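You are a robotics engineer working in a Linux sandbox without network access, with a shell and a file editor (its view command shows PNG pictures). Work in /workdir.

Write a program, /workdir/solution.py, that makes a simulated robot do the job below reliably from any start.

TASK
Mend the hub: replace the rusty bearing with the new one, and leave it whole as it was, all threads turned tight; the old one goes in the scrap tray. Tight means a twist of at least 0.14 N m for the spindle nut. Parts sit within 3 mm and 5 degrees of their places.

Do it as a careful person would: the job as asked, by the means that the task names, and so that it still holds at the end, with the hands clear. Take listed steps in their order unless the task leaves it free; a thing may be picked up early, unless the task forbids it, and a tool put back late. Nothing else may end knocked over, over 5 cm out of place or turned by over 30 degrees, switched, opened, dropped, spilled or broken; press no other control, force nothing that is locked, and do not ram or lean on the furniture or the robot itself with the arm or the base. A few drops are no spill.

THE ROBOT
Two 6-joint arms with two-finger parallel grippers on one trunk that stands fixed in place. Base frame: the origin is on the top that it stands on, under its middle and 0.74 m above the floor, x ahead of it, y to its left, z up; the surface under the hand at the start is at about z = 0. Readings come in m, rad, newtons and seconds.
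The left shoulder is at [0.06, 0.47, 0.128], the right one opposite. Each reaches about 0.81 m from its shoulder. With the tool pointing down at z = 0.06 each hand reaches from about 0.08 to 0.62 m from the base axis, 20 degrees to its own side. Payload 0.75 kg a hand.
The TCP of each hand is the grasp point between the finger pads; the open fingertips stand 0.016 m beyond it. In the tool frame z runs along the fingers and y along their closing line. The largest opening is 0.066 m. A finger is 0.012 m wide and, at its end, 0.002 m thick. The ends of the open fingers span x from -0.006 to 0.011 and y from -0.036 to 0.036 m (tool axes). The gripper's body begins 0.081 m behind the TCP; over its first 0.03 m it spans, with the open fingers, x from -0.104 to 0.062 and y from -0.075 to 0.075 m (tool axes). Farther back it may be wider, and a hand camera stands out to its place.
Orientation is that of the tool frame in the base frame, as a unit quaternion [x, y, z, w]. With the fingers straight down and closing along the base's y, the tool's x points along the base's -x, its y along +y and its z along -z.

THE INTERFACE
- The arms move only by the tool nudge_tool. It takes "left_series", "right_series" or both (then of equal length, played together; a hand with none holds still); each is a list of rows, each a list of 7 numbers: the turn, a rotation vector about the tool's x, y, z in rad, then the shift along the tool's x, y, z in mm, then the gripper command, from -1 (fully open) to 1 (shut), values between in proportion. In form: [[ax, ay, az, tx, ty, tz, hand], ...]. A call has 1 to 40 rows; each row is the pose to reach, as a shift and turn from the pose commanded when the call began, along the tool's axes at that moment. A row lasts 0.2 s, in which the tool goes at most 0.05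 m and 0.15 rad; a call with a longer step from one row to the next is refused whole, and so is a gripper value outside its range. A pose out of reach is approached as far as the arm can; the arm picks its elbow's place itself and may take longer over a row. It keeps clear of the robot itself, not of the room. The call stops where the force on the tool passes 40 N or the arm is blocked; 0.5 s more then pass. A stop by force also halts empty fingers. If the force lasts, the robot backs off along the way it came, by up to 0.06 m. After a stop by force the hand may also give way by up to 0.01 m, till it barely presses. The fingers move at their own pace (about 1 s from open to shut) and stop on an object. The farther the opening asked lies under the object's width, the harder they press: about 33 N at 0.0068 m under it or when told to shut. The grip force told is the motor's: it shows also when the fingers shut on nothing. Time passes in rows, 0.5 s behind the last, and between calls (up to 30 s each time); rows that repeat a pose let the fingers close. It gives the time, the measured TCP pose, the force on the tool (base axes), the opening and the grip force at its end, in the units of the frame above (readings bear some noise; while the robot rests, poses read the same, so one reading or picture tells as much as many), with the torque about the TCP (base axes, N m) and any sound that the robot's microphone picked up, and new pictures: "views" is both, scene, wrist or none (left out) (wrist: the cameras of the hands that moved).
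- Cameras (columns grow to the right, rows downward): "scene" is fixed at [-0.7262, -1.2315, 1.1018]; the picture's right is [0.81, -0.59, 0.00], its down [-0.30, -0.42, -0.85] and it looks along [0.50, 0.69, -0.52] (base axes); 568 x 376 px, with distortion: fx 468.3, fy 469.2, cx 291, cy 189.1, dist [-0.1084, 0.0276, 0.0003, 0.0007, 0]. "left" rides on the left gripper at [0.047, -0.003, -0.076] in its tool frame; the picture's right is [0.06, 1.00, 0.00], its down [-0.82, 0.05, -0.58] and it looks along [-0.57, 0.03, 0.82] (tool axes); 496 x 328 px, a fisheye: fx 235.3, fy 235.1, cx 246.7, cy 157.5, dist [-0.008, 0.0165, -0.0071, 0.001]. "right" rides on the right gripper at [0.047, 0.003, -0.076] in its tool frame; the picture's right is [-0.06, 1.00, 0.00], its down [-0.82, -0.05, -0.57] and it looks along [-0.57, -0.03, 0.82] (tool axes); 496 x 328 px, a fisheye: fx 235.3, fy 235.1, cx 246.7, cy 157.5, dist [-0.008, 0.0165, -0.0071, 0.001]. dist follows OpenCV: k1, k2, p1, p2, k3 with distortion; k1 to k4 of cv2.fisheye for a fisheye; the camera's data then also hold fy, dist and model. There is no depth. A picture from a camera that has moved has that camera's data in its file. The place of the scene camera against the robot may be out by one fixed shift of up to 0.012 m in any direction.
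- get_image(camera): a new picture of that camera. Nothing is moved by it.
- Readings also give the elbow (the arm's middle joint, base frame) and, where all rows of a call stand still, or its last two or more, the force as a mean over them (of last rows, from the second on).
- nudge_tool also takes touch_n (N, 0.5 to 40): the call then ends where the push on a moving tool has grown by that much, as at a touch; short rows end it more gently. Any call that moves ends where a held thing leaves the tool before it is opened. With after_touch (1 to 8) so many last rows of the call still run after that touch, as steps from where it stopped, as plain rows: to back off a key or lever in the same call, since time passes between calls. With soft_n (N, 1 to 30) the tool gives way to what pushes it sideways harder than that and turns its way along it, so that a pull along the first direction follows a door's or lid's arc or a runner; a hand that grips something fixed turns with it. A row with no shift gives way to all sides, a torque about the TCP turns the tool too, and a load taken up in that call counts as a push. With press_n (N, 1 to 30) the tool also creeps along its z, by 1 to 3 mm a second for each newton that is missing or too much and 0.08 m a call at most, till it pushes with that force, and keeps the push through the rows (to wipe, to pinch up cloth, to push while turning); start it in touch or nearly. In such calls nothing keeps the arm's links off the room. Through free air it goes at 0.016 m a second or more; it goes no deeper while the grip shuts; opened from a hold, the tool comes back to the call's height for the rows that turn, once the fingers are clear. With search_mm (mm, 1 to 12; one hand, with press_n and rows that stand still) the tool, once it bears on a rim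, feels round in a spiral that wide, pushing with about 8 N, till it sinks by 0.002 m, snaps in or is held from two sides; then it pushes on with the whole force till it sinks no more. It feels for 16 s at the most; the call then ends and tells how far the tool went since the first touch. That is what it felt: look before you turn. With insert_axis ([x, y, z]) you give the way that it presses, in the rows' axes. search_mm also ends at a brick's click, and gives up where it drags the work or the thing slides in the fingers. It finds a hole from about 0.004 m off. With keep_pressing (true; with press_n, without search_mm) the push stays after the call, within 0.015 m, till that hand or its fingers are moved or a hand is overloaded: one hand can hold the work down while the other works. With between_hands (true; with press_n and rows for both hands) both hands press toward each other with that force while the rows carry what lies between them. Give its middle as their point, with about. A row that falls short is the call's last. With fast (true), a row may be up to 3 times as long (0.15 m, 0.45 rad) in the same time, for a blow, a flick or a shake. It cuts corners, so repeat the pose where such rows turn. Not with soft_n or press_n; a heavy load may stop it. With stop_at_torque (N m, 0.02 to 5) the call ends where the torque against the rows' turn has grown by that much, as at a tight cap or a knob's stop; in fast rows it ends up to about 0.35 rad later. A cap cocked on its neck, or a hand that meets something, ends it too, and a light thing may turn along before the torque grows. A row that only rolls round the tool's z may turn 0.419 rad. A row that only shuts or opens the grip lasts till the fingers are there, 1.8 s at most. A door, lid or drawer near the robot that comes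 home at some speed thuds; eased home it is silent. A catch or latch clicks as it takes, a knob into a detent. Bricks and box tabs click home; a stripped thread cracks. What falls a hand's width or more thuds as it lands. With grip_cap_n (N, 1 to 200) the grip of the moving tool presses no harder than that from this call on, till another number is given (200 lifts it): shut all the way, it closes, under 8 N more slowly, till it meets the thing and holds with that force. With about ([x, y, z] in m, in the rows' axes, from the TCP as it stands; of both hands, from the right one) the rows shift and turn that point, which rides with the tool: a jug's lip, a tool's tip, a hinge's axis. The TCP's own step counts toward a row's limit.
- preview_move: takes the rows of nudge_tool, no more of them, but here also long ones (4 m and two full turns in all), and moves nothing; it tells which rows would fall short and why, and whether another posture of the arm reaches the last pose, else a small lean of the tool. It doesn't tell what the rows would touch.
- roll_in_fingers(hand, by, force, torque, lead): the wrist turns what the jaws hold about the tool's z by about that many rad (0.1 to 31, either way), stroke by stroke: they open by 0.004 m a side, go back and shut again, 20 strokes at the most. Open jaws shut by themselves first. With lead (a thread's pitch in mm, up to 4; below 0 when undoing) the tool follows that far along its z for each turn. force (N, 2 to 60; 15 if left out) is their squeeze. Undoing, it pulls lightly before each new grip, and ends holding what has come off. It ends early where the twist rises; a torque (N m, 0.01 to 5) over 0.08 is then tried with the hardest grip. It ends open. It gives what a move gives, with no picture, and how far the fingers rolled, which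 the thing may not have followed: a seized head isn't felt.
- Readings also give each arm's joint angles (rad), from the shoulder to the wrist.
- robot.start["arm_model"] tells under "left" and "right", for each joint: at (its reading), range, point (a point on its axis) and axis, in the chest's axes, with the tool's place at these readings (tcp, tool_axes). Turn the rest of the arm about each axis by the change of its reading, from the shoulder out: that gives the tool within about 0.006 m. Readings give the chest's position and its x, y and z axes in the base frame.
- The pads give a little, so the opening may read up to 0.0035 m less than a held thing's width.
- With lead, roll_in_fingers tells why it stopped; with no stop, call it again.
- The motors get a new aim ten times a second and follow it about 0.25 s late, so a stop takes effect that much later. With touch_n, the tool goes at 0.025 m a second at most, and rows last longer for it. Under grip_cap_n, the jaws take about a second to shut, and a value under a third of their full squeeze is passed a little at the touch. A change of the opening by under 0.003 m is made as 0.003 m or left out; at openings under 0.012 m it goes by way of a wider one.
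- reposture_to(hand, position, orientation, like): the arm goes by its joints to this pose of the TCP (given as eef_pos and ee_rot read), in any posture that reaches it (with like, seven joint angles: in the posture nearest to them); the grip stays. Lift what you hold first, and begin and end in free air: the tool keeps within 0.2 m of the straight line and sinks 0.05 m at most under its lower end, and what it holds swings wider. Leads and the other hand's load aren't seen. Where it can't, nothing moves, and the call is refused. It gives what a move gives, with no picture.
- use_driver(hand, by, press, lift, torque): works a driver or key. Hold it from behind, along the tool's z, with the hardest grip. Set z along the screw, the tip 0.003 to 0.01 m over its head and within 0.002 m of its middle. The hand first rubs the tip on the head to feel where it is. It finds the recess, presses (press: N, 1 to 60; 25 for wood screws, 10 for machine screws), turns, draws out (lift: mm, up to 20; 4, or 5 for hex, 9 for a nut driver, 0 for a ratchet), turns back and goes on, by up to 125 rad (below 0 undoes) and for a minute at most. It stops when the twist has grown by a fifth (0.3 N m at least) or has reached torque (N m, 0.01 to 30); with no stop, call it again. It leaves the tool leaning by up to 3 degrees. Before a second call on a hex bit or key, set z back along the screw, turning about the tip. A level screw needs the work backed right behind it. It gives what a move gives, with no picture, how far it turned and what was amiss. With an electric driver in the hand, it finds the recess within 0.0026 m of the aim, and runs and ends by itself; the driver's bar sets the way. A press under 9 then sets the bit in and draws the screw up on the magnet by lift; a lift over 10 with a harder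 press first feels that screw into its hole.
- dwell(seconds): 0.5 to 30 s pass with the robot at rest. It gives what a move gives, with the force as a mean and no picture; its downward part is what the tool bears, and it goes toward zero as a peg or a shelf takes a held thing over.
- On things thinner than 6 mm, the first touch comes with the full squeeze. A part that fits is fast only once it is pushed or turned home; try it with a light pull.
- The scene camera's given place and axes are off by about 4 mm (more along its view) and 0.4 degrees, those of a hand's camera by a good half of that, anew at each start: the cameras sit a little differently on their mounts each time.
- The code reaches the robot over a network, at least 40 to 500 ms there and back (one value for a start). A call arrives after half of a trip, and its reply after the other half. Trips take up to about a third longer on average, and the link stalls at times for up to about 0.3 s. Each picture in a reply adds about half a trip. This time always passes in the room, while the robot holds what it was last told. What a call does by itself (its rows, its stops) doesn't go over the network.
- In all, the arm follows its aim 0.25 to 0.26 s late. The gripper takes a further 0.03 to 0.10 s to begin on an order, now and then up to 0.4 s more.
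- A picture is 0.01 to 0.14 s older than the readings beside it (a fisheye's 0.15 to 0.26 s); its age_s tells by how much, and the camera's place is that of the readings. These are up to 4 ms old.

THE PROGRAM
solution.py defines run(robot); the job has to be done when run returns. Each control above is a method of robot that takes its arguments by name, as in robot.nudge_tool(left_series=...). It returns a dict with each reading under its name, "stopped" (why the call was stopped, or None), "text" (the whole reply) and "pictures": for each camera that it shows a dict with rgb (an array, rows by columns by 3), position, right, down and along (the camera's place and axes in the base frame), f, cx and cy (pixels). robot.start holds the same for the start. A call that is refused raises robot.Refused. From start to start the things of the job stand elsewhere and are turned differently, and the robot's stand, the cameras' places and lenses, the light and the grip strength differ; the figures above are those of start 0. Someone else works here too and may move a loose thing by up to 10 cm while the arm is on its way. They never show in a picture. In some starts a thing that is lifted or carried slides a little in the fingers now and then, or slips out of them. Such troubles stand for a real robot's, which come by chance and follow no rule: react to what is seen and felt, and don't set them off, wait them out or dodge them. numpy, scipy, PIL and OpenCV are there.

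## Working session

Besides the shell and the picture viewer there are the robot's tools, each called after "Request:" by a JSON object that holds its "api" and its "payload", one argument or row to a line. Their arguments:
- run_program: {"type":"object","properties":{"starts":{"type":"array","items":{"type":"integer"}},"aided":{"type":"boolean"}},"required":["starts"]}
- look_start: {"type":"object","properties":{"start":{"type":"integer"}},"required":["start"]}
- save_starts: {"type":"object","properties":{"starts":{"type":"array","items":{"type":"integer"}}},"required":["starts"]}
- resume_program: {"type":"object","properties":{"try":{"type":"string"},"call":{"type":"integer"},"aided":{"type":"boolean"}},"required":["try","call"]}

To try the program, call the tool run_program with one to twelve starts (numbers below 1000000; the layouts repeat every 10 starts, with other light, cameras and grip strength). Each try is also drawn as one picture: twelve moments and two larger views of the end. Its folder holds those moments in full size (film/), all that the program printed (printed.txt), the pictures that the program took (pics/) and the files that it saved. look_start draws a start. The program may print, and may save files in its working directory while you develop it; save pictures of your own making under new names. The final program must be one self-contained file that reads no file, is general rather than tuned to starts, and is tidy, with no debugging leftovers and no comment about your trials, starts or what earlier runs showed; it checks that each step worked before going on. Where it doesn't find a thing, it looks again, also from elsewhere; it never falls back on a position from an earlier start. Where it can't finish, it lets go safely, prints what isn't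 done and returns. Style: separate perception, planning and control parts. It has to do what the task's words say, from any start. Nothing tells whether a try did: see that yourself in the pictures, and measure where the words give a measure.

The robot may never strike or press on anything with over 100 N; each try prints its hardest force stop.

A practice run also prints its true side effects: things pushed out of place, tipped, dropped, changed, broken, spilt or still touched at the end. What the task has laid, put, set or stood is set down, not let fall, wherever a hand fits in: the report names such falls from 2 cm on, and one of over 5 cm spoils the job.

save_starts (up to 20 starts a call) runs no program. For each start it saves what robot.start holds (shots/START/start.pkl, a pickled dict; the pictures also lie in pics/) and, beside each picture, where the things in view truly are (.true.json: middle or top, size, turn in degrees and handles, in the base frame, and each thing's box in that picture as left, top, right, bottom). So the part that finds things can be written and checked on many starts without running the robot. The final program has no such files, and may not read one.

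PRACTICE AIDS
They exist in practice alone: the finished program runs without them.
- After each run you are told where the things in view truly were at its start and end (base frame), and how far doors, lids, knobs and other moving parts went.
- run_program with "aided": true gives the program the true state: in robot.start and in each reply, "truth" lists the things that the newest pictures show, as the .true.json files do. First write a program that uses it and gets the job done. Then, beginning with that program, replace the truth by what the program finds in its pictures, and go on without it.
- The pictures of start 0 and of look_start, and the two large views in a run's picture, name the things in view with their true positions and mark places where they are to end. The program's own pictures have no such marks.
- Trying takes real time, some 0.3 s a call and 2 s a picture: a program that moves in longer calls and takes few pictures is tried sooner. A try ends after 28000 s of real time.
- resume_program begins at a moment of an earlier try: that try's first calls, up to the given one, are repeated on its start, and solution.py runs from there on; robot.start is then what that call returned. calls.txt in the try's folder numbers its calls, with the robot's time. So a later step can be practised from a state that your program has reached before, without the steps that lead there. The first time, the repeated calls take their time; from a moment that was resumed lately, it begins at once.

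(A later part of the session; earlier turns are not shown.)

```bash
cd /workdir && wc -l src/*.py && cat src/00_head.py src/12_parts.py
```

```text
   108 src/00_head.py
   249 src/10_view.py
    33 src/11_hand.py
   117 src/12_parts.py
   189 src/13_find.py
   314 src/20_plan.py
   283 src/30_arm.py
   216 src/40_hand.py
   123 src/41_fit.py
   187 src/42_hub.py
   176 src/43_scout.py
   180 src/50_job.py
  2175 total
"""Replace the rusty inner bearing of a trailer hub with two arms.

The file has four parts: geometry, perception, planning and control; the job
at the end strings them together. Lengths are in metres, angles in radians.
"""
from contextlib import suppress
from dataclasses import dataclass, field, replace
from functools import cached_property, partial
from itertools import chain, product

import cv2
import numpy as np
from scipy.spatial.transform import Rotation

UP = np.array([0.0, 0.0, 1.0])


# ---------------------------------------------------------------- geometry

def turn(vector):
    """The matrix of a rotation vector."""
    return cv2.Rodrigues(np.array(vector, float))[0]


def turn_vector(matrix):
    """The rotation vector of a matrix."""
    return Rotation.from_matrix(matrix).as_rotvec()


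def turn_between(a, b):
    """The shortest rotation that takes unit vector a to unit vector b."""
    axis = np.cross(a, b)
    return turn(axis * np.arctan2(norm(axis), a @ b) / max(norm(axis), 1e-12))


def norm(vector):
    return float(np.linalg.norm(vector))


def unit(vector):
    return vector / norm(vector)


def wrap(angle, period=2 * np.pi):
    return (angle + period / 2) % period - period / 2


def heading(angle):
    return np.array([np.cos(angle), np.sin(angle), 0.0])


def bearing_of(vector):
    return float(np.arctan2(vector[1], vector[0]))


def apart(a, b):
    """The distance of two places, seen from above."""
    return norm((a - b)[:2])


def at_height(point, z):
    return np.array([point[0], point[1], z])


def hand_axes(yaw, lean=0.0):
    """Fingers down with the camera behind the heading yaw, leaning camera-up by lean."""
    return turn(yaw * UP) @ turn([0.0, np.pi + lean, 0.0])


def hand_yaw(axes):
    return bearing_of(axes[:, 1]) - np.pi / 2


@dataclass
class Pose:
    """Where a thing is: the middle of its foot, its axes, and how well it was seen."""
    place: np.ndarray
    axes: np.ndarray = field(default_factory=lambda: np.eye(3))
    score: float = 0.0

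    def apply(self, points):
        return np.asarray(points) @ self.axes.T + self.place

    def along(self, height):
        return self.place + height * self.axes[:, 2]

    def shifted(self, shift):
        return replace(self, place=self.place + shift)

    def carry(self, local):
        """The pose of a thing that is given in this frame."""
        return Pose(self.apply(local.place), self.axes @ local.axes, local.score)

    def local(self, other):
        """The pose of a thing in this frame."""
        return Pose((other.place - self.place) @ self.axes, self.axes.T @ other.axes, other.score)

    @property
    def yaw(self):
        return bearing_of(self.axes[:, 0])

    @property
    def tilt(self):
        return float(np.arccos(np.clip(self.axes[2, 2], -1, 1)))


def best_of(poses):
    return max(poses, key=lambda pose: pose.score, default=Pose(np.zeros(3)))


@dataclass(frozen=True, eq=False)
class Part:
    """A part of the hub: its edges, its tint against the wood, its size, the height of its seat, how wide it is
    in the jaws, how far above its foot the fingertips end, and the tilts at which it can lie on the bench."""
    name: str
    shape: Shape
    colour: tuple
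    radius: float
    height: float
    seat: float
    width: float
    grip: float
    rests: tuple = (0.0,)

    def middle(self, pose):
        return pose.along(self.height / 2)

    def extent(self, tilt):
        """How far it reaches above and below its middle at a tilt."""
        return (self.height * abs(np.cos(tilt)) + self.width * np.sin(tilt)) / 2

    def span(self, pose):
        """The heights of its lowest and its highest point."""
        return self.middle(pose)[2] + self.extent(pose.tilt) * np.array([-1, 1])

    def merit(self, pose):
        """How well it was seen, less something for a tilt at which it cannot rest: a ring's tilt is ambiguous."""
        return pose.score - 0.2 * min(0.4, *(abs(pose.tilt - rest) for rest in self.rests))

    def lying(self, pose):
        """How it comes to rest when it is let go in a pose."""
        tilt = min(self.rests, key=lambda rest: abs(rest - pose.tilt))
        under = self.middle(pose) - self.extent(pose.tilt) * UP
        if not tilt:
            return Pose(under, turn(pose.yaw * UP))
        return min(self.poses(under, tilt), key=lambda rest: norm(rest.axes[:, 2] - pose.axes[:, 2]))

    def poses(self, place, tilt):
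        """The ways it may lie on a place at a tilt."""
        headings = np.arange(0, 2 * np.pi, 0.22 / max(np.sin(tilt), 0.01))
        turns = [turn(yaw * UP) @ turn([0.0, tilt, 0.0]) for yaw in headings]
        return [Pose(place + self.extent(tilt) * UP - self.height / 2 * axes[:, 2], axes) for axes in turns]


SPINDLE_TOP = 0.124
SPINDLE_WIDTH = 0.0175
SPINDLE_TUBES = ((0.0, 0.008, 0.0, 0.120),)
PLATE_HALF = 0.0692
ROUND_FIXTURE = 0.125
STUD_CIRCLE = 0.051
STUD_TOP = 0.0583
FLANGE_TOP = 0.032


def plate_outlines():
    bolts = [circle(0.0057, 0.0129, (0.0572 * x, 0.0572 * y)) for x in (-1, 1) for y in (-1, 1)]
    return polygon(4, PLATE_HALF * np.sqrt(2), 0.0067, 30, np.pi / 4) + bolts


def stud_outlines():
    return [circle(0.0051, STUD_TOP, STUD_CIRCLE * heading(k * np.pi / 2)[:2]) for k in range(4)]


def ring(outer, bore, height):
    return circle(outer, height, count=46), circle(bore, height, count=30)


def with_tubes(shape, tubes, seat=0.0):
    """A shape at its seat among other things, whose tubes hide some of it."""
    lowered = tuple((inner, outer, foot - seat, top - seat) for inner, outer, foot, top in tubes)
    return replace(shape, tubes=shape.tubes + lowered)


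BEARING_SHAPE = Shape.of(*ring(0.0188, 0.014, 0.016), circle(0.0229, 0.001),
                         tubes=[(0.014, 0.0185, 0.0, 0.016)])
HUB_TUBES = [(0.0226, 0.026, FLANGE_TOP, 0.072)]
HUB_RINGS = circle(0.063, FLANGE_TOP), circle(0.030, FLANGE_TOP), *ring(0.0265, 0.0226, 0.072)

CAP_RINGS = circle(0.0255, 0.008), circle(0.0223, 0.0103), circle(0.0178, 0.035)
CAP_SHAPE = Shape.of(*CAP_RINGS, circle(0.0222, 0.0), walls=[((0.0223, 0.0103), (0.0212, 0.03))],
                     tubes=[(0.0, 0.0215, 0.005, 0.028), (0.0, 0.016, 0.005, 0.0349), (0.0, 0.0252, 0.005, 0.008)])
NUT_CORNERS = [line(corner + 0.003 * UP, corner + 0.013 * UP, 3)
               for corner in (0.0162 * heading(k * np.pi / 3) for k in range(6))]
NUT_SHAPE = Shape.of(*polygon(6, 0.0162, 0.0163, 7), *polygon(6, 0.0159, 0.0012, 5), *NUT_CORNERS,
                     circle(0.0096, 0.016, count=28), tubes=[(0.0096, 0.0133, 0.0, 0.016)], period=np.pi / 3)
WASHER_SHAPE = Shape.of(*ring(0.0165, 0.0092, 0.003))
SPACER_SHAPE = Shape.of(*ring(0.0125, 0.0099, 0.029), circle(0.0124, 0.0, count=36),
                        tubes=[(0.0099, 0.0122, 0.0, 0.029)], walls=[((0.0125, 0.0), (0.0125, 0.029))])
HUB_SHAPE = Shape.of(*HUB_RINGS, *stud_outlines(), tubes=HUB_TUBES, period=np.pi / 2)

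RED, BRASS, STEEL, BLUED, RUST = (0.55, -0.16), (-0.04, 0.18), (-0.08, -0.18), (-0.05, -0.26), (0.17, -0.1)
CAP = Part("cap", CAP_SHAPE, RED, 0.0255, 0.035, 0.107, 0.0435, 0.011, (0.0, 1.73, np.pi))
NUT = Part("nut", NUT_SHAPE, BRASS, 0.0162, 0.016, 0.110, 0.0276, 0.0055, (0.0, np.pi / 2))
WASHER = Part("washer", WASHER_SHAPE, BLUED, 0.0165, 0.003, 0.106, 0.0305, 0.0, (0.0, np.pi / 2))
OUTER = Part("outer bearing", Shape.of(*ring(0.0191, 0.0105, 0.016)), STEEL, 0.0191, 0.016, 0.090, 0.0365, 0.0105)
HUB = Part("hub", HUB_SHAPE, None, 0.063, 0.072, 0.040, 0.011, 0.046)
SPACER = Part("spacer", SPACER_SHAPE, BLUED, 0.0125, 0.029, 0.061, 0.0234, 0.012, (0.0, np.pi / 2))
RUSTY = Part("rusty bearing", BEARING_SHAPE, RUST, 0.0229, 0.016, 0.045, 0.0434, 0.0045)
FRESH = Part("new bearing", BEARING_SHAPE, STEEL, 0.0229, 0.016, 0.045, 0.0434, 0.0045)

FIXTURE_TUBES = [(0.0, 0.022, 0.0, 0.045), *SPINDLE_TUBES]
SPINDLE_TIP = Shape.of(circle(0.008, SPINDLE_TOP, count=24))
BARE_PLATE = Shape.of(*plate_outlines(), tubes=FIXTURE_TUBES, period=np.pi / 2)
FIXTURE = Shape.of(*plate_outlines(), (SPINDLE_TIP.points, SPINDLE_TIP.tangents),
                   tubes=FIXTURE_TUBES, period=np.pi / 2)

TRAY_SIZE = np.array([0.14, 0.11])
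TRAY_HEIGHT = 0.028
TRAY_FLOOR = 0.004

SEEN = 0.36
SURE = 0.48
CELL = 0.005
GRID = np.stack(np.meshgrid(np.arange(-0.25, 0.55, CELL), np.arange(-0.5, 0.5, CELL), [0.0],
                            indexing="ij"), axis=-1)[:, :, 0]
```

```bash
cd /workdir && cat src/40_hand.py src/41_fit.py
```

```text
class Hand(Arm):
    """An arm at work on the bench, and the small part in its fingers."""

    def __init__(self, robot, side, bench):
        super().__init__(robot, side)
        self.bench = bench
        self.partner = self.load = None
        self.failed = []

    def over_spindle(self, tips):
        return grasp_over(self.bench.axis, tips, self.chain.facing(self.bench.axis))

    def travel(self, goal, within=0.0008):
        """Up, across above all that stands on the spindle, and down to a goal."""
        start = self.pose
        if apart(goal.place, start.place) > 0.04 or norm(turn_vector(goal.axes @ start.axes.T)) > 0.3:
            if self.partner.pose.place[2] < 0.28:
                stand_by(self.partner)
            hang = max(FINGER_REACH, start.place[2] - self.load_height() if self.load else 0.0)
            start, end = (Pose(at_height(pose.place, max(pose.place[2], self.bench.top() + hang + 0.018)), pose.axes)
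                          for pose in (start, goal))
            for pose in (start, self.bench.planner().detour(self, start, end), end):
                self.move(pose)
                self.check_hold()
        self.settle(goal, within)
        self.check_hold()

    def look_for(self, part):
        view = self.look()
        if part in (WASHER, OUTER, SPACER) and apart(self.pose.place, self.bench.axis) < 0.06:
            hide_stack(view, self.bench.axis, self.bench.lookalikes(part))
        return view

    def holds(self):
        return self.load is not None and self.opening > max(self.load.part.width - 0.006, SPINDLE_WIDTH + 0.002)

    def check_hold(self):
        if self.load and not self.holds():
            raise Trouble(f"the {self.load.part.name} slipped from the fingers")

    def load_height(self):
        return self.load.part.span(self.pose.carry(self.load.pose))[0]

    def grip(self, part, pose):
        self.jaws(0.0)
        if not -0.003 < self.opening - part.width < max(0.005, 2 * part.radius - part.width + 0.002):
            self.bench.miss(part)
            raise Trouble(f"the fingers do not find the {part.name}")
        held = self.pose.local(steadied(pose))
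        self.load, self.heard = Load(part, held.shifted(part.middle(held) * [0, -1, 0])), ""

    def gauge(self):
        """Look how the part lies in the fingers, in which it may have slid or tipped."""
        self.check_hold()
        seen = fit_held(self.look(), self.load.part, self.pose.carry(self.load.pose), self.pose)
        if seen.score > SEEN:
            self.load.pose = self.pose.local(seen)

    def reach_seat(self, part):
        """Bring the open fingers round a part that sits in its place on the spindle."""
        if part is WASHER:
            self.set_jaws(2 * part.radius + 0.003)
            self.travel(self.over_spindle(HUB.seat + HUB.height + 0.006))
            self.lower(part.seat + FINGER_REACH - 0.008, 0.003)
            self.ease()
        else:
            self.set_jaws(FULL_OPENING)
            self.travel(self.over_spindle(part.seat + part.height + 0.006))
            self.settle(self.over_spindle(part.seat + part.grip), step=0.01)
        return self.bench.seat(part)

    def reach_for(self, part):
        """Bring the open fingers round a loose part, looking at it twice on the way."""
        pose, opening = self.bench.places[part], min(2 * part.radius + 0.018, FULL_OPENING)
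        yaw, lean = self.bench.planner(without=[part]).grasp(self, part, pose, opening, self.failed)
        self.failed.append(hand_axes(yaw, lean))
        self.set_jaws(FULL_OPENING)
        for above, radius in ((0.045, 0.025 if self.bench.on_bench(part) else 0.008), (0.01, 0.005)):
            rise = 2 * part.extent(pose.tilt) - part.grip + above
            self.travel(grasp_round(part, pose, yaw, lean).shifted(rise * UP), 0.002)
            pose = fit_part(self.look_for(part), part, steadied(pose), radius, 0.003 + 0.4 * radius)
            if pose.score < SEEN:
                self.bench.miss(part)
                raise Trouble(f"the {part.name} is not where it was")
            yaw = squared(part, pose, yaw)
            self.set_jaws(opening)
        goal = grasp_round(part, steadied(pose), yaw, lean)
        if part is not WASHER or pose.tilt > ASKEW:
            self.settle(self.bench.clear_of_rim(goal), step=0.01)
            return pose
        self.settle(goal.shifted(0.008 * UP), step=0.01)
        if self.lower(goal.place[2] - 0.012, 0.003):
            self.ease()
            return Pose(at_height(pose.place, self.pose.place[2] - FINGER_REACH))
        self.settle(goal, step=0.01)
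        return pose

    def take(self, part):
        """Grip a part where it is, and draw it up and off."""
        if part is NUT and self.bench.threaded(NUT):
            unscrew(self)
        else:
            self.grip(part, self.reach_seat(part) if self.bench.seated(part) else self.reach_for(part))
        self.draw_up()
        self.failed, self.bench.misses = [], []

    def comes_free(self):
        """Pull lightly on what the hand holds; True if it follows."""
        start = self.pose.place[2]
        for _ in range(5):
            self.lead(self.aim.shifted(0.004 * UP), 0.004)
            if self.pose.place[2] > start + 0.003:
                return True
            if self.force[2] < -19:
                break
        self.ease()
        return False

    def draw_up(self):
        """Lift the load straight up; on the spindle, by small steps till it gives and then past the tip."""
        part, start, rise = self.load.part, self.pose, 0.02
        if apart(start.place, self.bench.axis) < 0.03:
            self.anchor()
            while self.pose.place[2] < start.place[2] + 0.012:
                moved = self.lead(self.aim.shifted(0.004 * UP), 0.004)
                self.check_hold()
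                if not moved or self.aim.place[2] > start.place[2] + 0.06:
                    raise Trouble(f"the {part.name} does not come up")
            rise = max(SPINDLE_TOP + 0.01 - self.load_height(), 0.0)
        self.move(Pose(at_height(start.place, self.pose.place[2] + rise), start.axes), 0.008)
        self.gauge()
        self.bench.places.pop(part, None)

    def let_go(self, spare=0.016):
        part = self.load.part
        self.ease()
        self.bench.places[part] = steadied(self.pose.carry(self.load.pose))
        self.load = None
        self.jaws(self.opening + spare)
        self.move(self.pose.shifted((max(part.height, part.width) - part.grip + 0.012) * UP), 0.01)

    def set_down(self, spot):
        part = self.load.part
        goal = self.bench.planner().roomiest(self, spot, partial(self.load.hand_over, spot), self.opening + 0.016)
        self.travel(goal.shifted(0.018 * UP), 0.002)
        borne = self.lower(goal.place[2] - 0.022)
        self.check_hold()
        if not borne or self.load_height() > spot[2] + 0.011:
            self.bench.bad_spots.append(spot)
            raise Trouble(f"the {part.name} does not come to stand")
        self.let_go()
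        self.bench.places[part] = part.lying(self.bench.places[part])

    def park(self, *others):
        """Set the load down where this hand and others can take it."""
        self.set_down(self.bench.parking([self, *others], self.load.part))

    def bring_over(self, height, yaw=None):
        """Hold the load over the spindle with its foot at a height."""
        foot = self.bench.axis + height * UP
        yaw = self.chain.facing(foot) if yaw is None else yaw
        self.travel(self.load.hand_over(foot, yaw), 0.002)
        self.gauge()
        self.settle(self.load.hand_over(foot, yaw), 0.0006)

    def slide_down(self, height, beyond=0.012):
        """Lower the load along the spindle till its foot is at a height, feeling past what catches it."""
        part = self.load.part
        for _ in range(3):
            self.lower(self.aim.place[2] - (self.load_height() - height) - beyond, 0.003)
            self.check_hold()
            if self.load_height() > height + 0.003 and part is not WASHER:
                down = self.reading.axes.T @ -UP
                self.call([[0.0] * 6 + [self.jaw]] * 3, press_n=8, search_mm=3, insert_axis=down.tolist())
                self.anchor()
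            if self.load_height() < height + 0.003:
                return
        raise Trouble(f"the {part.name} does not go down the spindle")

    def clear(self):
        """Leave the work. What the fingers still hold is parked if it comes free; True if it was."""
        self.ease()
        if self.holds() and self.comes_free():
            self.draw_up()
            self.park()
            return True
        if self.load and apart(self.pose.place, self.bench.axis) < 0.015:
            self.bench.places[self.load.part] = self.bench.seat(self.load.part)
        self.load = None
        if self.jaw > 0 and self.opening > 0.004:
            self.jaws(self.opening + 0.006)
        if self.pose.place[2] < 0.17:
            self.move(Pose(at_height(self.pose.place, 0.17), self.pose.axes), 0.01)
        return False

    def give_up(self):
        """Lower a load till something bears it, and open."""
        if self.holds():
            self.ease()
            self.lower(0.0)
            self.let_go(0.008)


def stand_by(*hands):
    """Up and out to the side, where a hand is in nobody's way."""
    for hand in hands:
        hand.anchor()
    low = {hand: Pose(at_height(hand.pose.place, 0.2), hand.pose.axes) for hand in hands if hand.pose.place[2] < 0.19}
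    if low:
        lead_together(low, 0.03)
    for hand in hands:
        if not hand.load:
            hand.set_jaws(FULL_OPENING)
    lead_together({hand: leaning(hand, [0.2, hand.outward * 0.33, 0.32]) for hand in hands}, 0.03)


TIGHT = 0.42
THREAD_TOP = 0.119
PITCH = 0.0015
NUT_OPENING = 0.045


def grip_nut(hand, foot, yaw):
    foot = hand.bench.axis + np.clip(foot, NUT.seat, THREAD_TOP) * UP
    hand.settle(Pose(foot + (NUT.grip + FINGER_REACH) * UP, hand_axes(yaw)), 0.0016)
    hand.grip(NUT, Pose(foot, turn((yaw + np.pi / 2) * UP)))


def go_back(hand, angle):
    """Open on the nut and turn back for the next stroke."""
    hand.load = None
    hand.jaws(NUT_OPENING)
    hand.roll(angle)


def unscrew(hand):
    """Undo the nut by half turns, till it follows a light pull."""
    shape = with_tubes(NUT.shape, [*SPINDLE_TUBES, (0.0226, 0.026, 0.072, 0.112)], NUT.seat)
    hand.set_jaws(FULL_OPENING)
    hand.travel(hand.over_spindle(0.145), 0.002)
    nut = fit(hand.look(), shape, hand.bench.places[NUT], 0.004, 0.008)
    if nut.score < SEEN:
        raise Trouble("the nut is not to be seen")
    foot = NUT.seat if nut.place[2] < NUT.seat + 0.003 else nut.place[2]
    yaw = squared(NUT, steadied(nut), hand.chain.facing(nut.place) - np.pi / 2)
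    hand.set_jaws(NUT_OPENING)
    hand.move(Pose(hand.pose.place, hand_axes(yaw)))
    for _ in range(24):
        grip_nut(hand, foot, yaw)
        hand.roll(np.pi)
        foot += PITCH / 2
        if foot > THREAD_TOP - 0.0025 and hand.comes_free():
            return
        go_back(hand, -np.pi)
    raise Trouble("the nut does not come off")


def tighten(hand):
    """Turn on in small steps; True once the twist is well above what counts as tight."""
    start = hand.pose.place
    for step in range(30):
        hand.roll(-0.015)
        if apart(hand.pose.place, start) > 0.003 or step > 8 and hand.torque[2] < 0.17:
            return False
        if hand.torque[2] > TIGHT:
            return True
    return False


def screw_on(hand):
    """Run the nut down by half turns till the twist rises, then tighten it from a fresh grip."""
    first = hand.chain.facing(hand.bench.axis) + np.pi / 2
    hand.bring_over(SPINDLE_TOP + 0.006, first)
    hand.slide_down(THREAD_TOP)
    for stroke in range(1, 22):
        running = hand.roll(-np.pi, 0.4 if stroke < 9 else 0.05, stop_at_torque=0.17) and hand.torque[2] < 0.2
        yaw = hand.chain.unwound(hand.pose)
        back = first - yaw - wrap(first - yaw, np.pi / 3)
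        go_back(hand, back)
        grip_nut(hand, THREAD_TOP - stroke * PITCH / 2, yaw + back)
        if not running and tighten(hand):
            hand.let_go()
            return
        if stroke < 4:
            hand.lead(hand.aim.shifted(-0.002 * UP), 0.002)
    raise Trouble("the nut does not get tight")


def press_on(hand):
    """Set the cap on the hub and press till it snaps in."""
    hand.bring_over(SPINDLE_TOP + 0.006)
    hand.slide_down(CAP.seat + 0.004, 0.014)
    for _ in range(18):
        if "snap" in hand.heard or not hand.lead(hand.aim.shifted(-0.002 * UP), 0.002):
            break
    if "snap" not in hand.heard:
        raise Trouble("the cap does not snap in")
    hand.let_go()


def spin_hub(hand, angle):
    """Turn the hub on its bearings, by its barrel."""
    hand.settle(hand.over_spindle(HUB.seat + HUB.height - 0.009), 0.001, 0.01)
    hand.jaws(0.0)
    hand.roll(angle, 0.03)
    hand.ease()
    hand.jaws(FULL_OPENING)


def hook_on(hand):
    """Hang the washer's low side over the spindle's tip and draw it across: flat, it would tip in the fingers."""
    axis, yaw = hand.bench.axis, hand.chain.facing(hand.bench.axis)

    def over(out, height):
        return hand.load.hand_over(axis + out * heading(yaw) + (SPINDLE_TOP + height) * UP, yaw, -0.2)

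    hand.travel(over(-0.0025, 0.008), 0.002)
    hand.gauge()
    hand.settle(over(-0.0025, 0.004), 0.0006)
    for out, height in ((-0.002, -0.004), (0.002, -0.008), (0.0, -0.012)):
        hand.lead(over(out, height), 0.002)


def slide_on(hand):
    """Put a ring over the spindle and lower it to its seat."""
    part = hand.load.part
    if part is WASHER:
        hook_on(hand)
    else:
        hand.bring_over(SPINDLE_TOP + 0.007)
    if part is FRESH:
        hand.settle(hand.load.hand_over(hand.bench.axis + 0.068 * UP, hand_yaw(hand.aim.axes)), 0.0006, 0.008)
    if part is OUTER:
        hand.slide_down(HUB.seat + HUB.height - part.grip)
    else:
        hand.slide_down(part.seat)
    hand.let_go(0.005 if part in (WASHER, OUTER) else 0.016)
```

```bash
cd /workdir && cat src/30_arm.py src/50_job.py
```

```text
# ----------------------------------------------------------------- control

JOINTS = [0, 1, 3, 4, 5, 6]


class Trouble(Exception):
    """A step did not work."""


def leans(hand):
    return bool(hand.axes[2, 2] > -0.96)


class Chain:
    """The kinematics of one arm."""

    def __init__(self, model, chest):
        self.zero = np.array(model["at"])[JOINTS]
        self.points = chest.apply(np.array(model["point"])[JOINTS])
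        axes = np.array(model["axis"])[JOINTS] @ chest.axes.T
        self.axes = axes / np.linalg.norm(axes, axis=1, keepdims=True)
        self.tool = chest.carry(Pose(np.array(model["tcp"]),
                                     Rotation.from_matrix(np.transpose(model["tool_axes"])).as_matrix()))
        self.shoulder = self.points[1]

    def forward(self, angles):
        """The tool's pose and its Jacobian."""
        link, points, axes = Pose(np.zeros(3)), [], []
        for point, axis, angle in zip(self.points, self.axes, angles - self.zero):
            points.append(link.apply(point))
            axes.append(link.axes @ axis)
            spin = turn(axis * angle)
            link = link.carry(Pose(point - spin @ point, spin))
        tool = link.carry(self.tool)
        return tool, np.vstack([np.cross(axes, tool.place - points).T, np.transpose(axes)])

    def inverse(self, pose, angles):
        for _ in range(40):
            tool, jacobian = self.forward(angles)
            error = np.r_[pose.place - tool.place, turn_vector(pose.axes @ tool.axes.T)]
            if norm(error) < 1e-6:
                break
            step = np.linalg.solve(jacobian.T @ jacobian + 1e-6 * np.eye(6), jacobian.T @ error)
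            angles = angles + step * min(1.0, 0.3 / np.abs(step).max())
        return angles

    def facing(self, place):
        """The heading from the shoulder to a place: there the wrist is at mid roll."""
        return bearing_of(place - self.shoulder)

    def unwound(self, pose):
        facing = self.facing(pose.along(-WRIST_BEHIND))
        return facing + wrap(hand_yaw(pose.axes) - facing)

    def rows_needed(self, start, end, step):
        spin = self.unwound(end) - self.unwound(start)
        lean = norm(turn_vector(end.axes @ (turn(spin * UP) @ start.axes).T))
        return int(np.ceil(max(norm(end.place - start.place) / step, np.hypot(spin, lean) / 0.11, 1)))

    def between(self, start, end, count):
        """Poses on the straight way from start to end, the wrist rolling within its range."""
        spin = self.unwound(end) - self.unwound(start)
        lean = turn_vector(turn(-spin * UP) @ end.axes @ start.axes.T)
        return [Pose(start.place + t * (end.place - start.place), turn(t * spin * UP) @ turn(t * lean) @ start.axes)
                for t in np.arange(1, count + 1) / count]


class Arm:
    """One arm. Its joints stick within a band round their command, which it leads them by."""

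    def __init__(self, robot, side):
        self.robot, self.side = robot, side
        self.outward = 1 if side == "left" else -1
        start = robot.start
        self.chain = Chain(start["arm_model"][side],
                           Pose(np.array(start["chest position"]), np.transpose(start["chest axes"])))
        self.errors = {}
        self.edge = np.full(6, 0.5)
        self.jaw = -1.0
        self.heard = ""
        self.read(start)
        self.anchor()
        picture = start["pictures"][side]
        self.mount = calibrate_mount(picture, self.reading.local(camera_of(picture)), self.opening)

    def read(self, reply):
        self.stopped = reply.get("stopped")
        self.heard += " ".join(line for line in reply.get("text", "").splitlines() if line.startswith("heard"))
        self.reading = Pose(np.array(reply[self.side + "_eef_pos"], float),
                            Rotation.from_quat(reply[self.side + "_ee_rot"]).as_matrix())
        angles = np.array(reply[self.side + "_joint angles"], float)[JOINTS]
        self.angles = self.chain.inverse(self.reading, angles)
        self.opening = reply[self.side + "_gripper_width"]
        self.force = np.array(reply[self.side + "_contact_force"], float)
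        self.torque = np.array(reply[self.side + "_torque"], float)

    def _error(self, pose):
        """What puts a reading right, as learnt with the hand upright or leaning like this."""
        tilt, shift = self.errors.get(leans(pose), self.errors.get(not leans(pose), np.zeros((2, 3))))
        return turn(turn(self.chain.facing(pose.place) * UP) @ tilt), shift

    @property
    def pose(self):
        """Where the hand truly is, as far as that is known."""
        tilt, shift = self._error(self.reading)
        return Pose(self.reading.place + shift, tilt @ self.reading.axes)

    def levelled(self, upright):
        """Where an upright thing stands that the camera saw leaning."""
        fix = turn_between(upright.axes[:, 2], UP)
        return Pose(self.pose.place + fix @ (upright.place - self.pose.place), fix @ upright.axes, upright.score)

    def calibrate(self, upright, place):
        """Learn the hand's errors from how its camera saw an upright thing at a known place."""
        tilt, shift = self._error(self.reading)
        tilt = turn_vector(turn_between(upright.axes[:, 2], UP) @ tilt)
        shift = shift + place - self.levelled(upright).place
        self.errors[leans(self.reading)] = turn(-self.chain.facing(self.reading.place) * UP) @ tilt, shift
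        self.anchor()

    def _led(self, angles):
        """The command that holds the joints at these angles, each at its edge of the band."""
        reach = apart(self.chain.forward(angles)[0].along(-WRIST_BEHIND), self.chain.shoulder)
        width = np.array([2, 8 + 66 * reach, 11, 2.5, 6, 2]) * 1e-3
        middle = np.array([0, -3 - 42 * reach, 3, 8, -4, 0]) * 1e-3
        return self.chain.forward(angles + middle + (self.edge - 0.5) * width)[0]

    def anchor(self):
        """Take the hand to stand free where it is read."""
        self.planned = self.angles
        self.command = self._led(self.angles)
        self.aim = self.pose

    def ends_of_way(self, goal):
        """The planned pose and the goal, both as they would be read."""
        self.aim = goal
        tilt, shift = self._error(goal)
        return self.chain.forward(self.planned)[0], Pose(goal.place - shift, tilt.T @ goal.axes)

    def commands_along(self, poses):
        commands, angles = [], self.planned
        for pose in poses:
            angles = self.chain.inverse(pose, angles)
            moving = np.abs(angles - self.planned) > 0.0012
            self.edge = np.where(moving, angles > self.planned, self.edge)
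            self.planned = np.where(moving, angles, self.planned)
            commands.append(self._led(self.planned))
        return commands

    def rows_for(self, commands):
        steps = [self.command.local(command) for command in commands]
        self.command = commands[-1]
        return [[*turn_vector(step.axes).tolist(), *(1000 * step.place).tolist(), self.jaw] for step in steps]

    def call(self, rows, **options):
        return send({self: rows}, **options)

    def lead(self, goal, step=0.03):
        """Carry the command on to a goal, whether or not the hand has followed so far."""
        return lead_together({self: goal}, step)

    def move(self, goal, step=0.03):
        self.anchor()
        if not self.lead(goal, step):
            raise Trouble(f"the {self.side} arm was stopped on its way: {self.stopped}")

    def settle(self, goal, within=0.0008, step=0.03):
        """Move till the hand is read at the goal. Stuck joints slip in jumps, so each new try has a run-up."""
        self.move(goal, step)
        for _ in range(4):
            off = goal.local(self.pose)
            if norm(off.place * [1, 1, 0.5]) < within and norm(turn_vector(off.axes)) < 12 * within:
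                break
            self.anchor()
            commands, nearer = [], self.chain.between(self.pose, goal, 4)[2 if norm(off.place) < 0.003 else 3]
            for pose in (nearer.shifted(0.012 * UP), nearer):
                ends = self.ends_of_way(pose)
                commands += self.commands_along(self.chain.between(*ends, max(self.chain.rows_needed(*ends, step), 3)))
                commands.append(commands[-1])
            if not play({self: commands[:-1]}):
                raise Trouble(f"the {self.side} arm was stopped: {self.stopped}")
        if norm(self.pose.place - goal.place) > 0.006 + 2 * within:
            raise Trouble(f"the {self.side} hand does not get to its place")

    def ease(self):
        """Take the strain off a hand that bears on something."""
        ease_together([self])

    def set_jaws(self, opening):
        self.jaw = float(np.clip(1 - 2 * opening / FULL_OPENING, -1, 1))

    def jaws(self, opening):
        self.set_jaws(opening)
        self.call([[0.0] * 6 + [self.jaw]] * 2)

    def lower(self, z, step=0.004):
        """Go straight down to a height; True if the hand comes to bear on something before."""
        return lower_together([self], self.aim.place[2] - z, step)

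    def roll(self, angle, pace=0.4, **options):
        """Turn the wrist alone, anticlockwise from above; False if it was stopped."""
        steps = int(np.ceil(abs(angle) / pace))
        for first in range(0, steps, 36):
            count = min(steps - first, 36)
            rows = [[0.0, 0.0, -angle * min(k, count) / steps, 0.0, 0.0, 0.0, self.jaw] for k in range(1, count + 3)]
            if not self.call(rows, **options):
                return False
        self.edge[5] = angle > 0
        self.anchor()
        return True

    def look(self):
        picture = self.robot.get_image(camera=self.side)["pictures"][self.side]
        view = View(picture, self.pose.carry(self.mount))
        for outline in finger_outlines(self.opening):
            view.hide(self.pose.apply(outline))
        return view


def send(rows, **options):
    """One call with rows for one arm or both; False if it was stopped or refused."""
    arms = list(rows)
    robot = arms[0].robot
    try:
        reply = robot.nudge_tool(**{arm.side + "_series": rows[arm] for arm in arms}, **options)
    except robot.Refused as refusal:
        reply = {**robot.dwell(seconds=0.5), "stopped": str(refusal)}
    for arm in arms:
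        arm.read(reply)
        if arm.stopped:
            arm.edge = np.full(6, 0.5)
            arm.anchor()
    return not reply["stopped"]


def play(commands):
    """Send equally long lists of commands to the arms; False if they were stopped."""
    if any(norm(poses[0].place - arm.command.place) > 0.04 for arm, poses in commands.items()):
        commands = {arm: arm.chain.between(arm.command, poses[0], 2) + poses[1:] for arm, poses in commands.items()}
    for first in range(0, len(next(iter(commands.values()))), 38):
        rows = {arm: arm.rows_for(poses[first:first + 38]) for arm, poses in commands.items()}
        if not send({arm: series + series[-1:] * 2 for arm, series in rows.items()}):
            return False
    return True


def lead_through(stages, step):
    """Carry the commands of the arms on through one set of goals after the other."""
    commands = {arm: [] for arm in stages[0]}
    for goals in stages:
        ways = {arm: arm.ends_of_way(goal) for arm, goal in goals.items()}
        count = max(arm.chain.rows_needed(*ends, step) for arm, ends in ways.items())
        for arm, ends in ways.items():
            commands[arm] += arm.commands_along(arm.chain.between(*ends, count))
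    return play(commands)


def lead_together(goals, step):
    return lead_through([goals], step)


def ease_together(arms):
    commands = {}
    for arm in arms:
        arm.edge, arm.planned, arm.aim = np.full(6, 0.5), arm.angles, arm.pose
        commands[arm] = arm.chain.between(arm.command, arm._led(arm.angles), 4)
    play(commands)


def lower_together(arms, depth, step):
    """Go down by a depth in steps; True as soon as the hands lag and the force has grown."""
    least_lag = least_force = np.inf
    for _ in range(int(np.ceil(depth / step))):
        if not lead_together({arm: arm.aim.shifted(-step * UP) for arm in arms}, 0.003):
            return True
        lag = np.mean([arm.pose.place[2] - arm.aim.place[2] for arm in arms])
        force = np.mean([arm.force[2] for arm in arms])
        if force - least_force > 3.5 and lag - least_lag > 0.003 or force > max(least_force + 5.5, 11.5):
            return True
        least_lag, least_force = min(least_lag + 0.0004, lag), min(least_force + 0.5, force)
    return False


# --------------------------------------------------------------------- job

TRIES = 8


class Job:
    """Strip the hub, change the bearing, and build it up again. Each step can be taken again after a mishap."""

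    def __init__(self, robot):
        self.bench = Bench()
        self.hands = [Hand(robot, side, self.bench) for side in ("left", "right")]
        self.hands[0].partner, self.hands[1].partner = self.hands[::-1]
        self.scout = Scout(self.hands, self.bench)
        self.carrier = HubCarrier(self.hands, self.bench)
        self.first_yaw = None

    @property
    def near(self):
        return self.scout.nearest(self.bench.axis)

    def steps(self):
        """What is to be done, in order: in words, as a call, and the part that it handles."""
        def each(words, step, *parts):
            return [(words.format(part.name), partial(step, part), part) for part in parts]

        room = [("look over the bench", self.scout.map_bench, None), ("make room for the hub", self.make_room, FRESH)]
        return [("find the hub", self.take_stock, None), *room, ("sight the spindle", self.sight_hub, None),
                *each("take off the {}", self.stow, CAP, NUT, WASHER), *room,
                ("lift off the hub", self.remove_hub, HUB), ("sight the bare spindle", self.sight_fixture, None),
                *each("take off the {}", self.stow, SPACER), ("scrap the rusty bearing", self.scrap, RUSTY),
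                *each("fit the {}", self.mount, FRESH, SPACER), ("put back the hub", self.refit_hub, HUB),
                *each("fit the {}", self.mount, OUTER, WASHER, NUT, CAP),
                ("turn the hub as it stood", self.turn_back, None)]

    def attempt(self, step, part):
        for count in range(TRIES):
            try:
                if count:
                    self.recover(part)
                return step()
            except Trouble as trouble:
                print(f"Mishap: {trouble}.")
        raise Trouble("no more tries")

    def recover(self, part):
        """Free the hands, and find out what has become of the part."""
        if not self.free_hands() and part:
            self.scout.locate(part)
        if part is HUB and not self.bench.on_bench(OUTER):
            self.check_outer()

    def check_outer(self):
        """If the outer bearing has come out of the hub, put it on the bench."""
        bench, hub = self.bench, self.bench.places[HUB]
        bench.set_hub(hub.place)
        with suppress(Trouble):
            self.scout.locate(OUTER)
            inside = OUTER.middle(hub.local(bench.places[OUTER]))
            if inside[2] > HUB.height or norm(inside[:2]) > OUTER.radius:
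                self.attempt(partial(self.stow, OUTER), OUTER)
        bench.set_hub(hub.place)

    def free_hands(self):
        """Put down what is held; True if it was parked."""
        self.carrier.let_down()
        return any([hand.clear() for hand in self.hands])

    def stop(self):
        """Put down whatever is held, if need be just where it is, and take the hands away."""
        for action in (self.free_hands, self.carrier.let_down, *(hand.give_up for hand in self.hands)):
            with suppress(Trouble):
                action()
        stand_by(*self.hands)

    def take_stock(self):
        self.scout.find_hub()
        for hand in self.hands:
            above = at_height(self.bench.places[HUB].place, 0.2) + [0, hand.outward * 0.04, 0]
            self.scout.calibrate_on_hub(hand, leaning(hand, above))
            stand_by(hand)
        for part in (RUSTY, SPACER, OUTER, WASHER, NUT, CAP):
            self.bench.places[part] = self.bench.seat(part)

    def make_room(self):
        """Choose the hub's waiting place; move the new bearing if a much better one is under it."""
        bench = self.bench
        bench.hub_plan, cleared = bench.hub_parking(self.hands), bench.hub_parking(self.hands, without=[FRESH])
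        if cleared.cost < bench.hub_plan.cost - 0.25:
            bench.hub_plan = cleared
            hand = self.scout.nearest(bench.places[FRESH].place)
            hand.take(FRESH)
            hand.park()

    def sight_hub(self):
        self.near.travel(self.near.over_spindle(0.165), 0.003)
        self.scout.calibrate_on_hub(self.near, self.near.over_spindle(0.165))
        if self.first_yaw is None:
            self.first_yaw = self.bench.places[HUB].yaw

    def turn_back(self):
        for _ in range(4):
            self.sight_hub()
            angle = wrap(self.first_yaw - self.bench.places[HUB].yaw, HUB.shape.period)
            if abs(angle) < 0.035:
                return
            spin_hub(self.near, angle)
        raise Trouble("the hub does not turn")

    def sight_fixture(self):
        for hand in (self.near.partner, self.near):
            self.scout.calibrate_on_fixture(hand)

    def stow(self, part):
        """Get a part to stand upright on the bench."""
        for _ in range(5):
            if self.bench.on_bench(part) and self.bench.places[part].tilt < ASKEW:
                return
            hand = self.scout.hand_for(self.bench.places[part].place)
            hand.take(part)
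            hand.park()
        raise Trouble(f"the {part.name} does not come to stand upright")

    def fetch(self, part):
        """Get a part upright into the hand that is to fit it, if need be by way of the bench."""
        for _ in range(4):
            place, steady = self.bench.places[part].place, self.bench.on_bench(part) or self.bench.seated(part)
            hand = self.scout.nearest(place) if part is FRESH else self.scout.hand_for(place)
            hand.take(part)
            fitter = hand if part is FRESH else self.near
            if steady and hand is fitter and abs(hand.load.lean) < ASKEW:
                return hand
            hand.park(*{fitter} - {hand})
        raise Trouble(f"the {part.name} does not come to stand upright")

    def scrap(self):
        bench = self.bench
        hand = self.scout.nearest(bench.tray.place)
        if not bench.in_tray(RUSTY):
            if not bench.threaded(RUSTY) and self.scout.nearest(bench.places[RUSTY].place) is not hand:
                hand.partner.take(RUSTY)
                hand.partner.park(hand)
            hand.take(RUSTY)
            self.scout.see_tray(hand)
            hand.set_down(bench.tray.place + TRAY_FLOOR * UP)
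        hand.set_jaws(FULL_OPENING)
        bench.places[RUSTY] = fit_part(self.scout.see_tray(hand), RUSTY, bench.places[RUSTY], 0.015, 0.012)
        if bench.places[RUSTY].score < SEEN or not bench.in_tray(RUSTY):
            raise Trouble("the rusty bearing is not in the tray")

    def mount(self, part):
        """Fit a small part, unless it has come with the hub, and check it."""
        hand = self.near
        if part is not OUTER or not self.bench.seated(part):
            hand = self.fetch(part)
            {NUT: screw_on, CAP: press_on}.get(part, slide_on)(hand)
        self.scout.confirm(hand, part)

    def remove_hub(self):
        if not self.bench.on_bench(HUB):
            self.carrier.to_bench()
        self.scout.remember()

    def refit_hub(self):
        if not self.bench.seated(HUB):
            self.carrier.to_spindle()
        self.scout.remember()


def run(robot):
    job = Job(robot)
    steps = job.steps()
    for index, (_, step, part) in enumerate(steps):
        try:
            job.attempt(step, part)
        except Trouble:
            print("Not done:", "; ".join(words for words, _, _ in steps[index:]))
            break
    job.stop()
```

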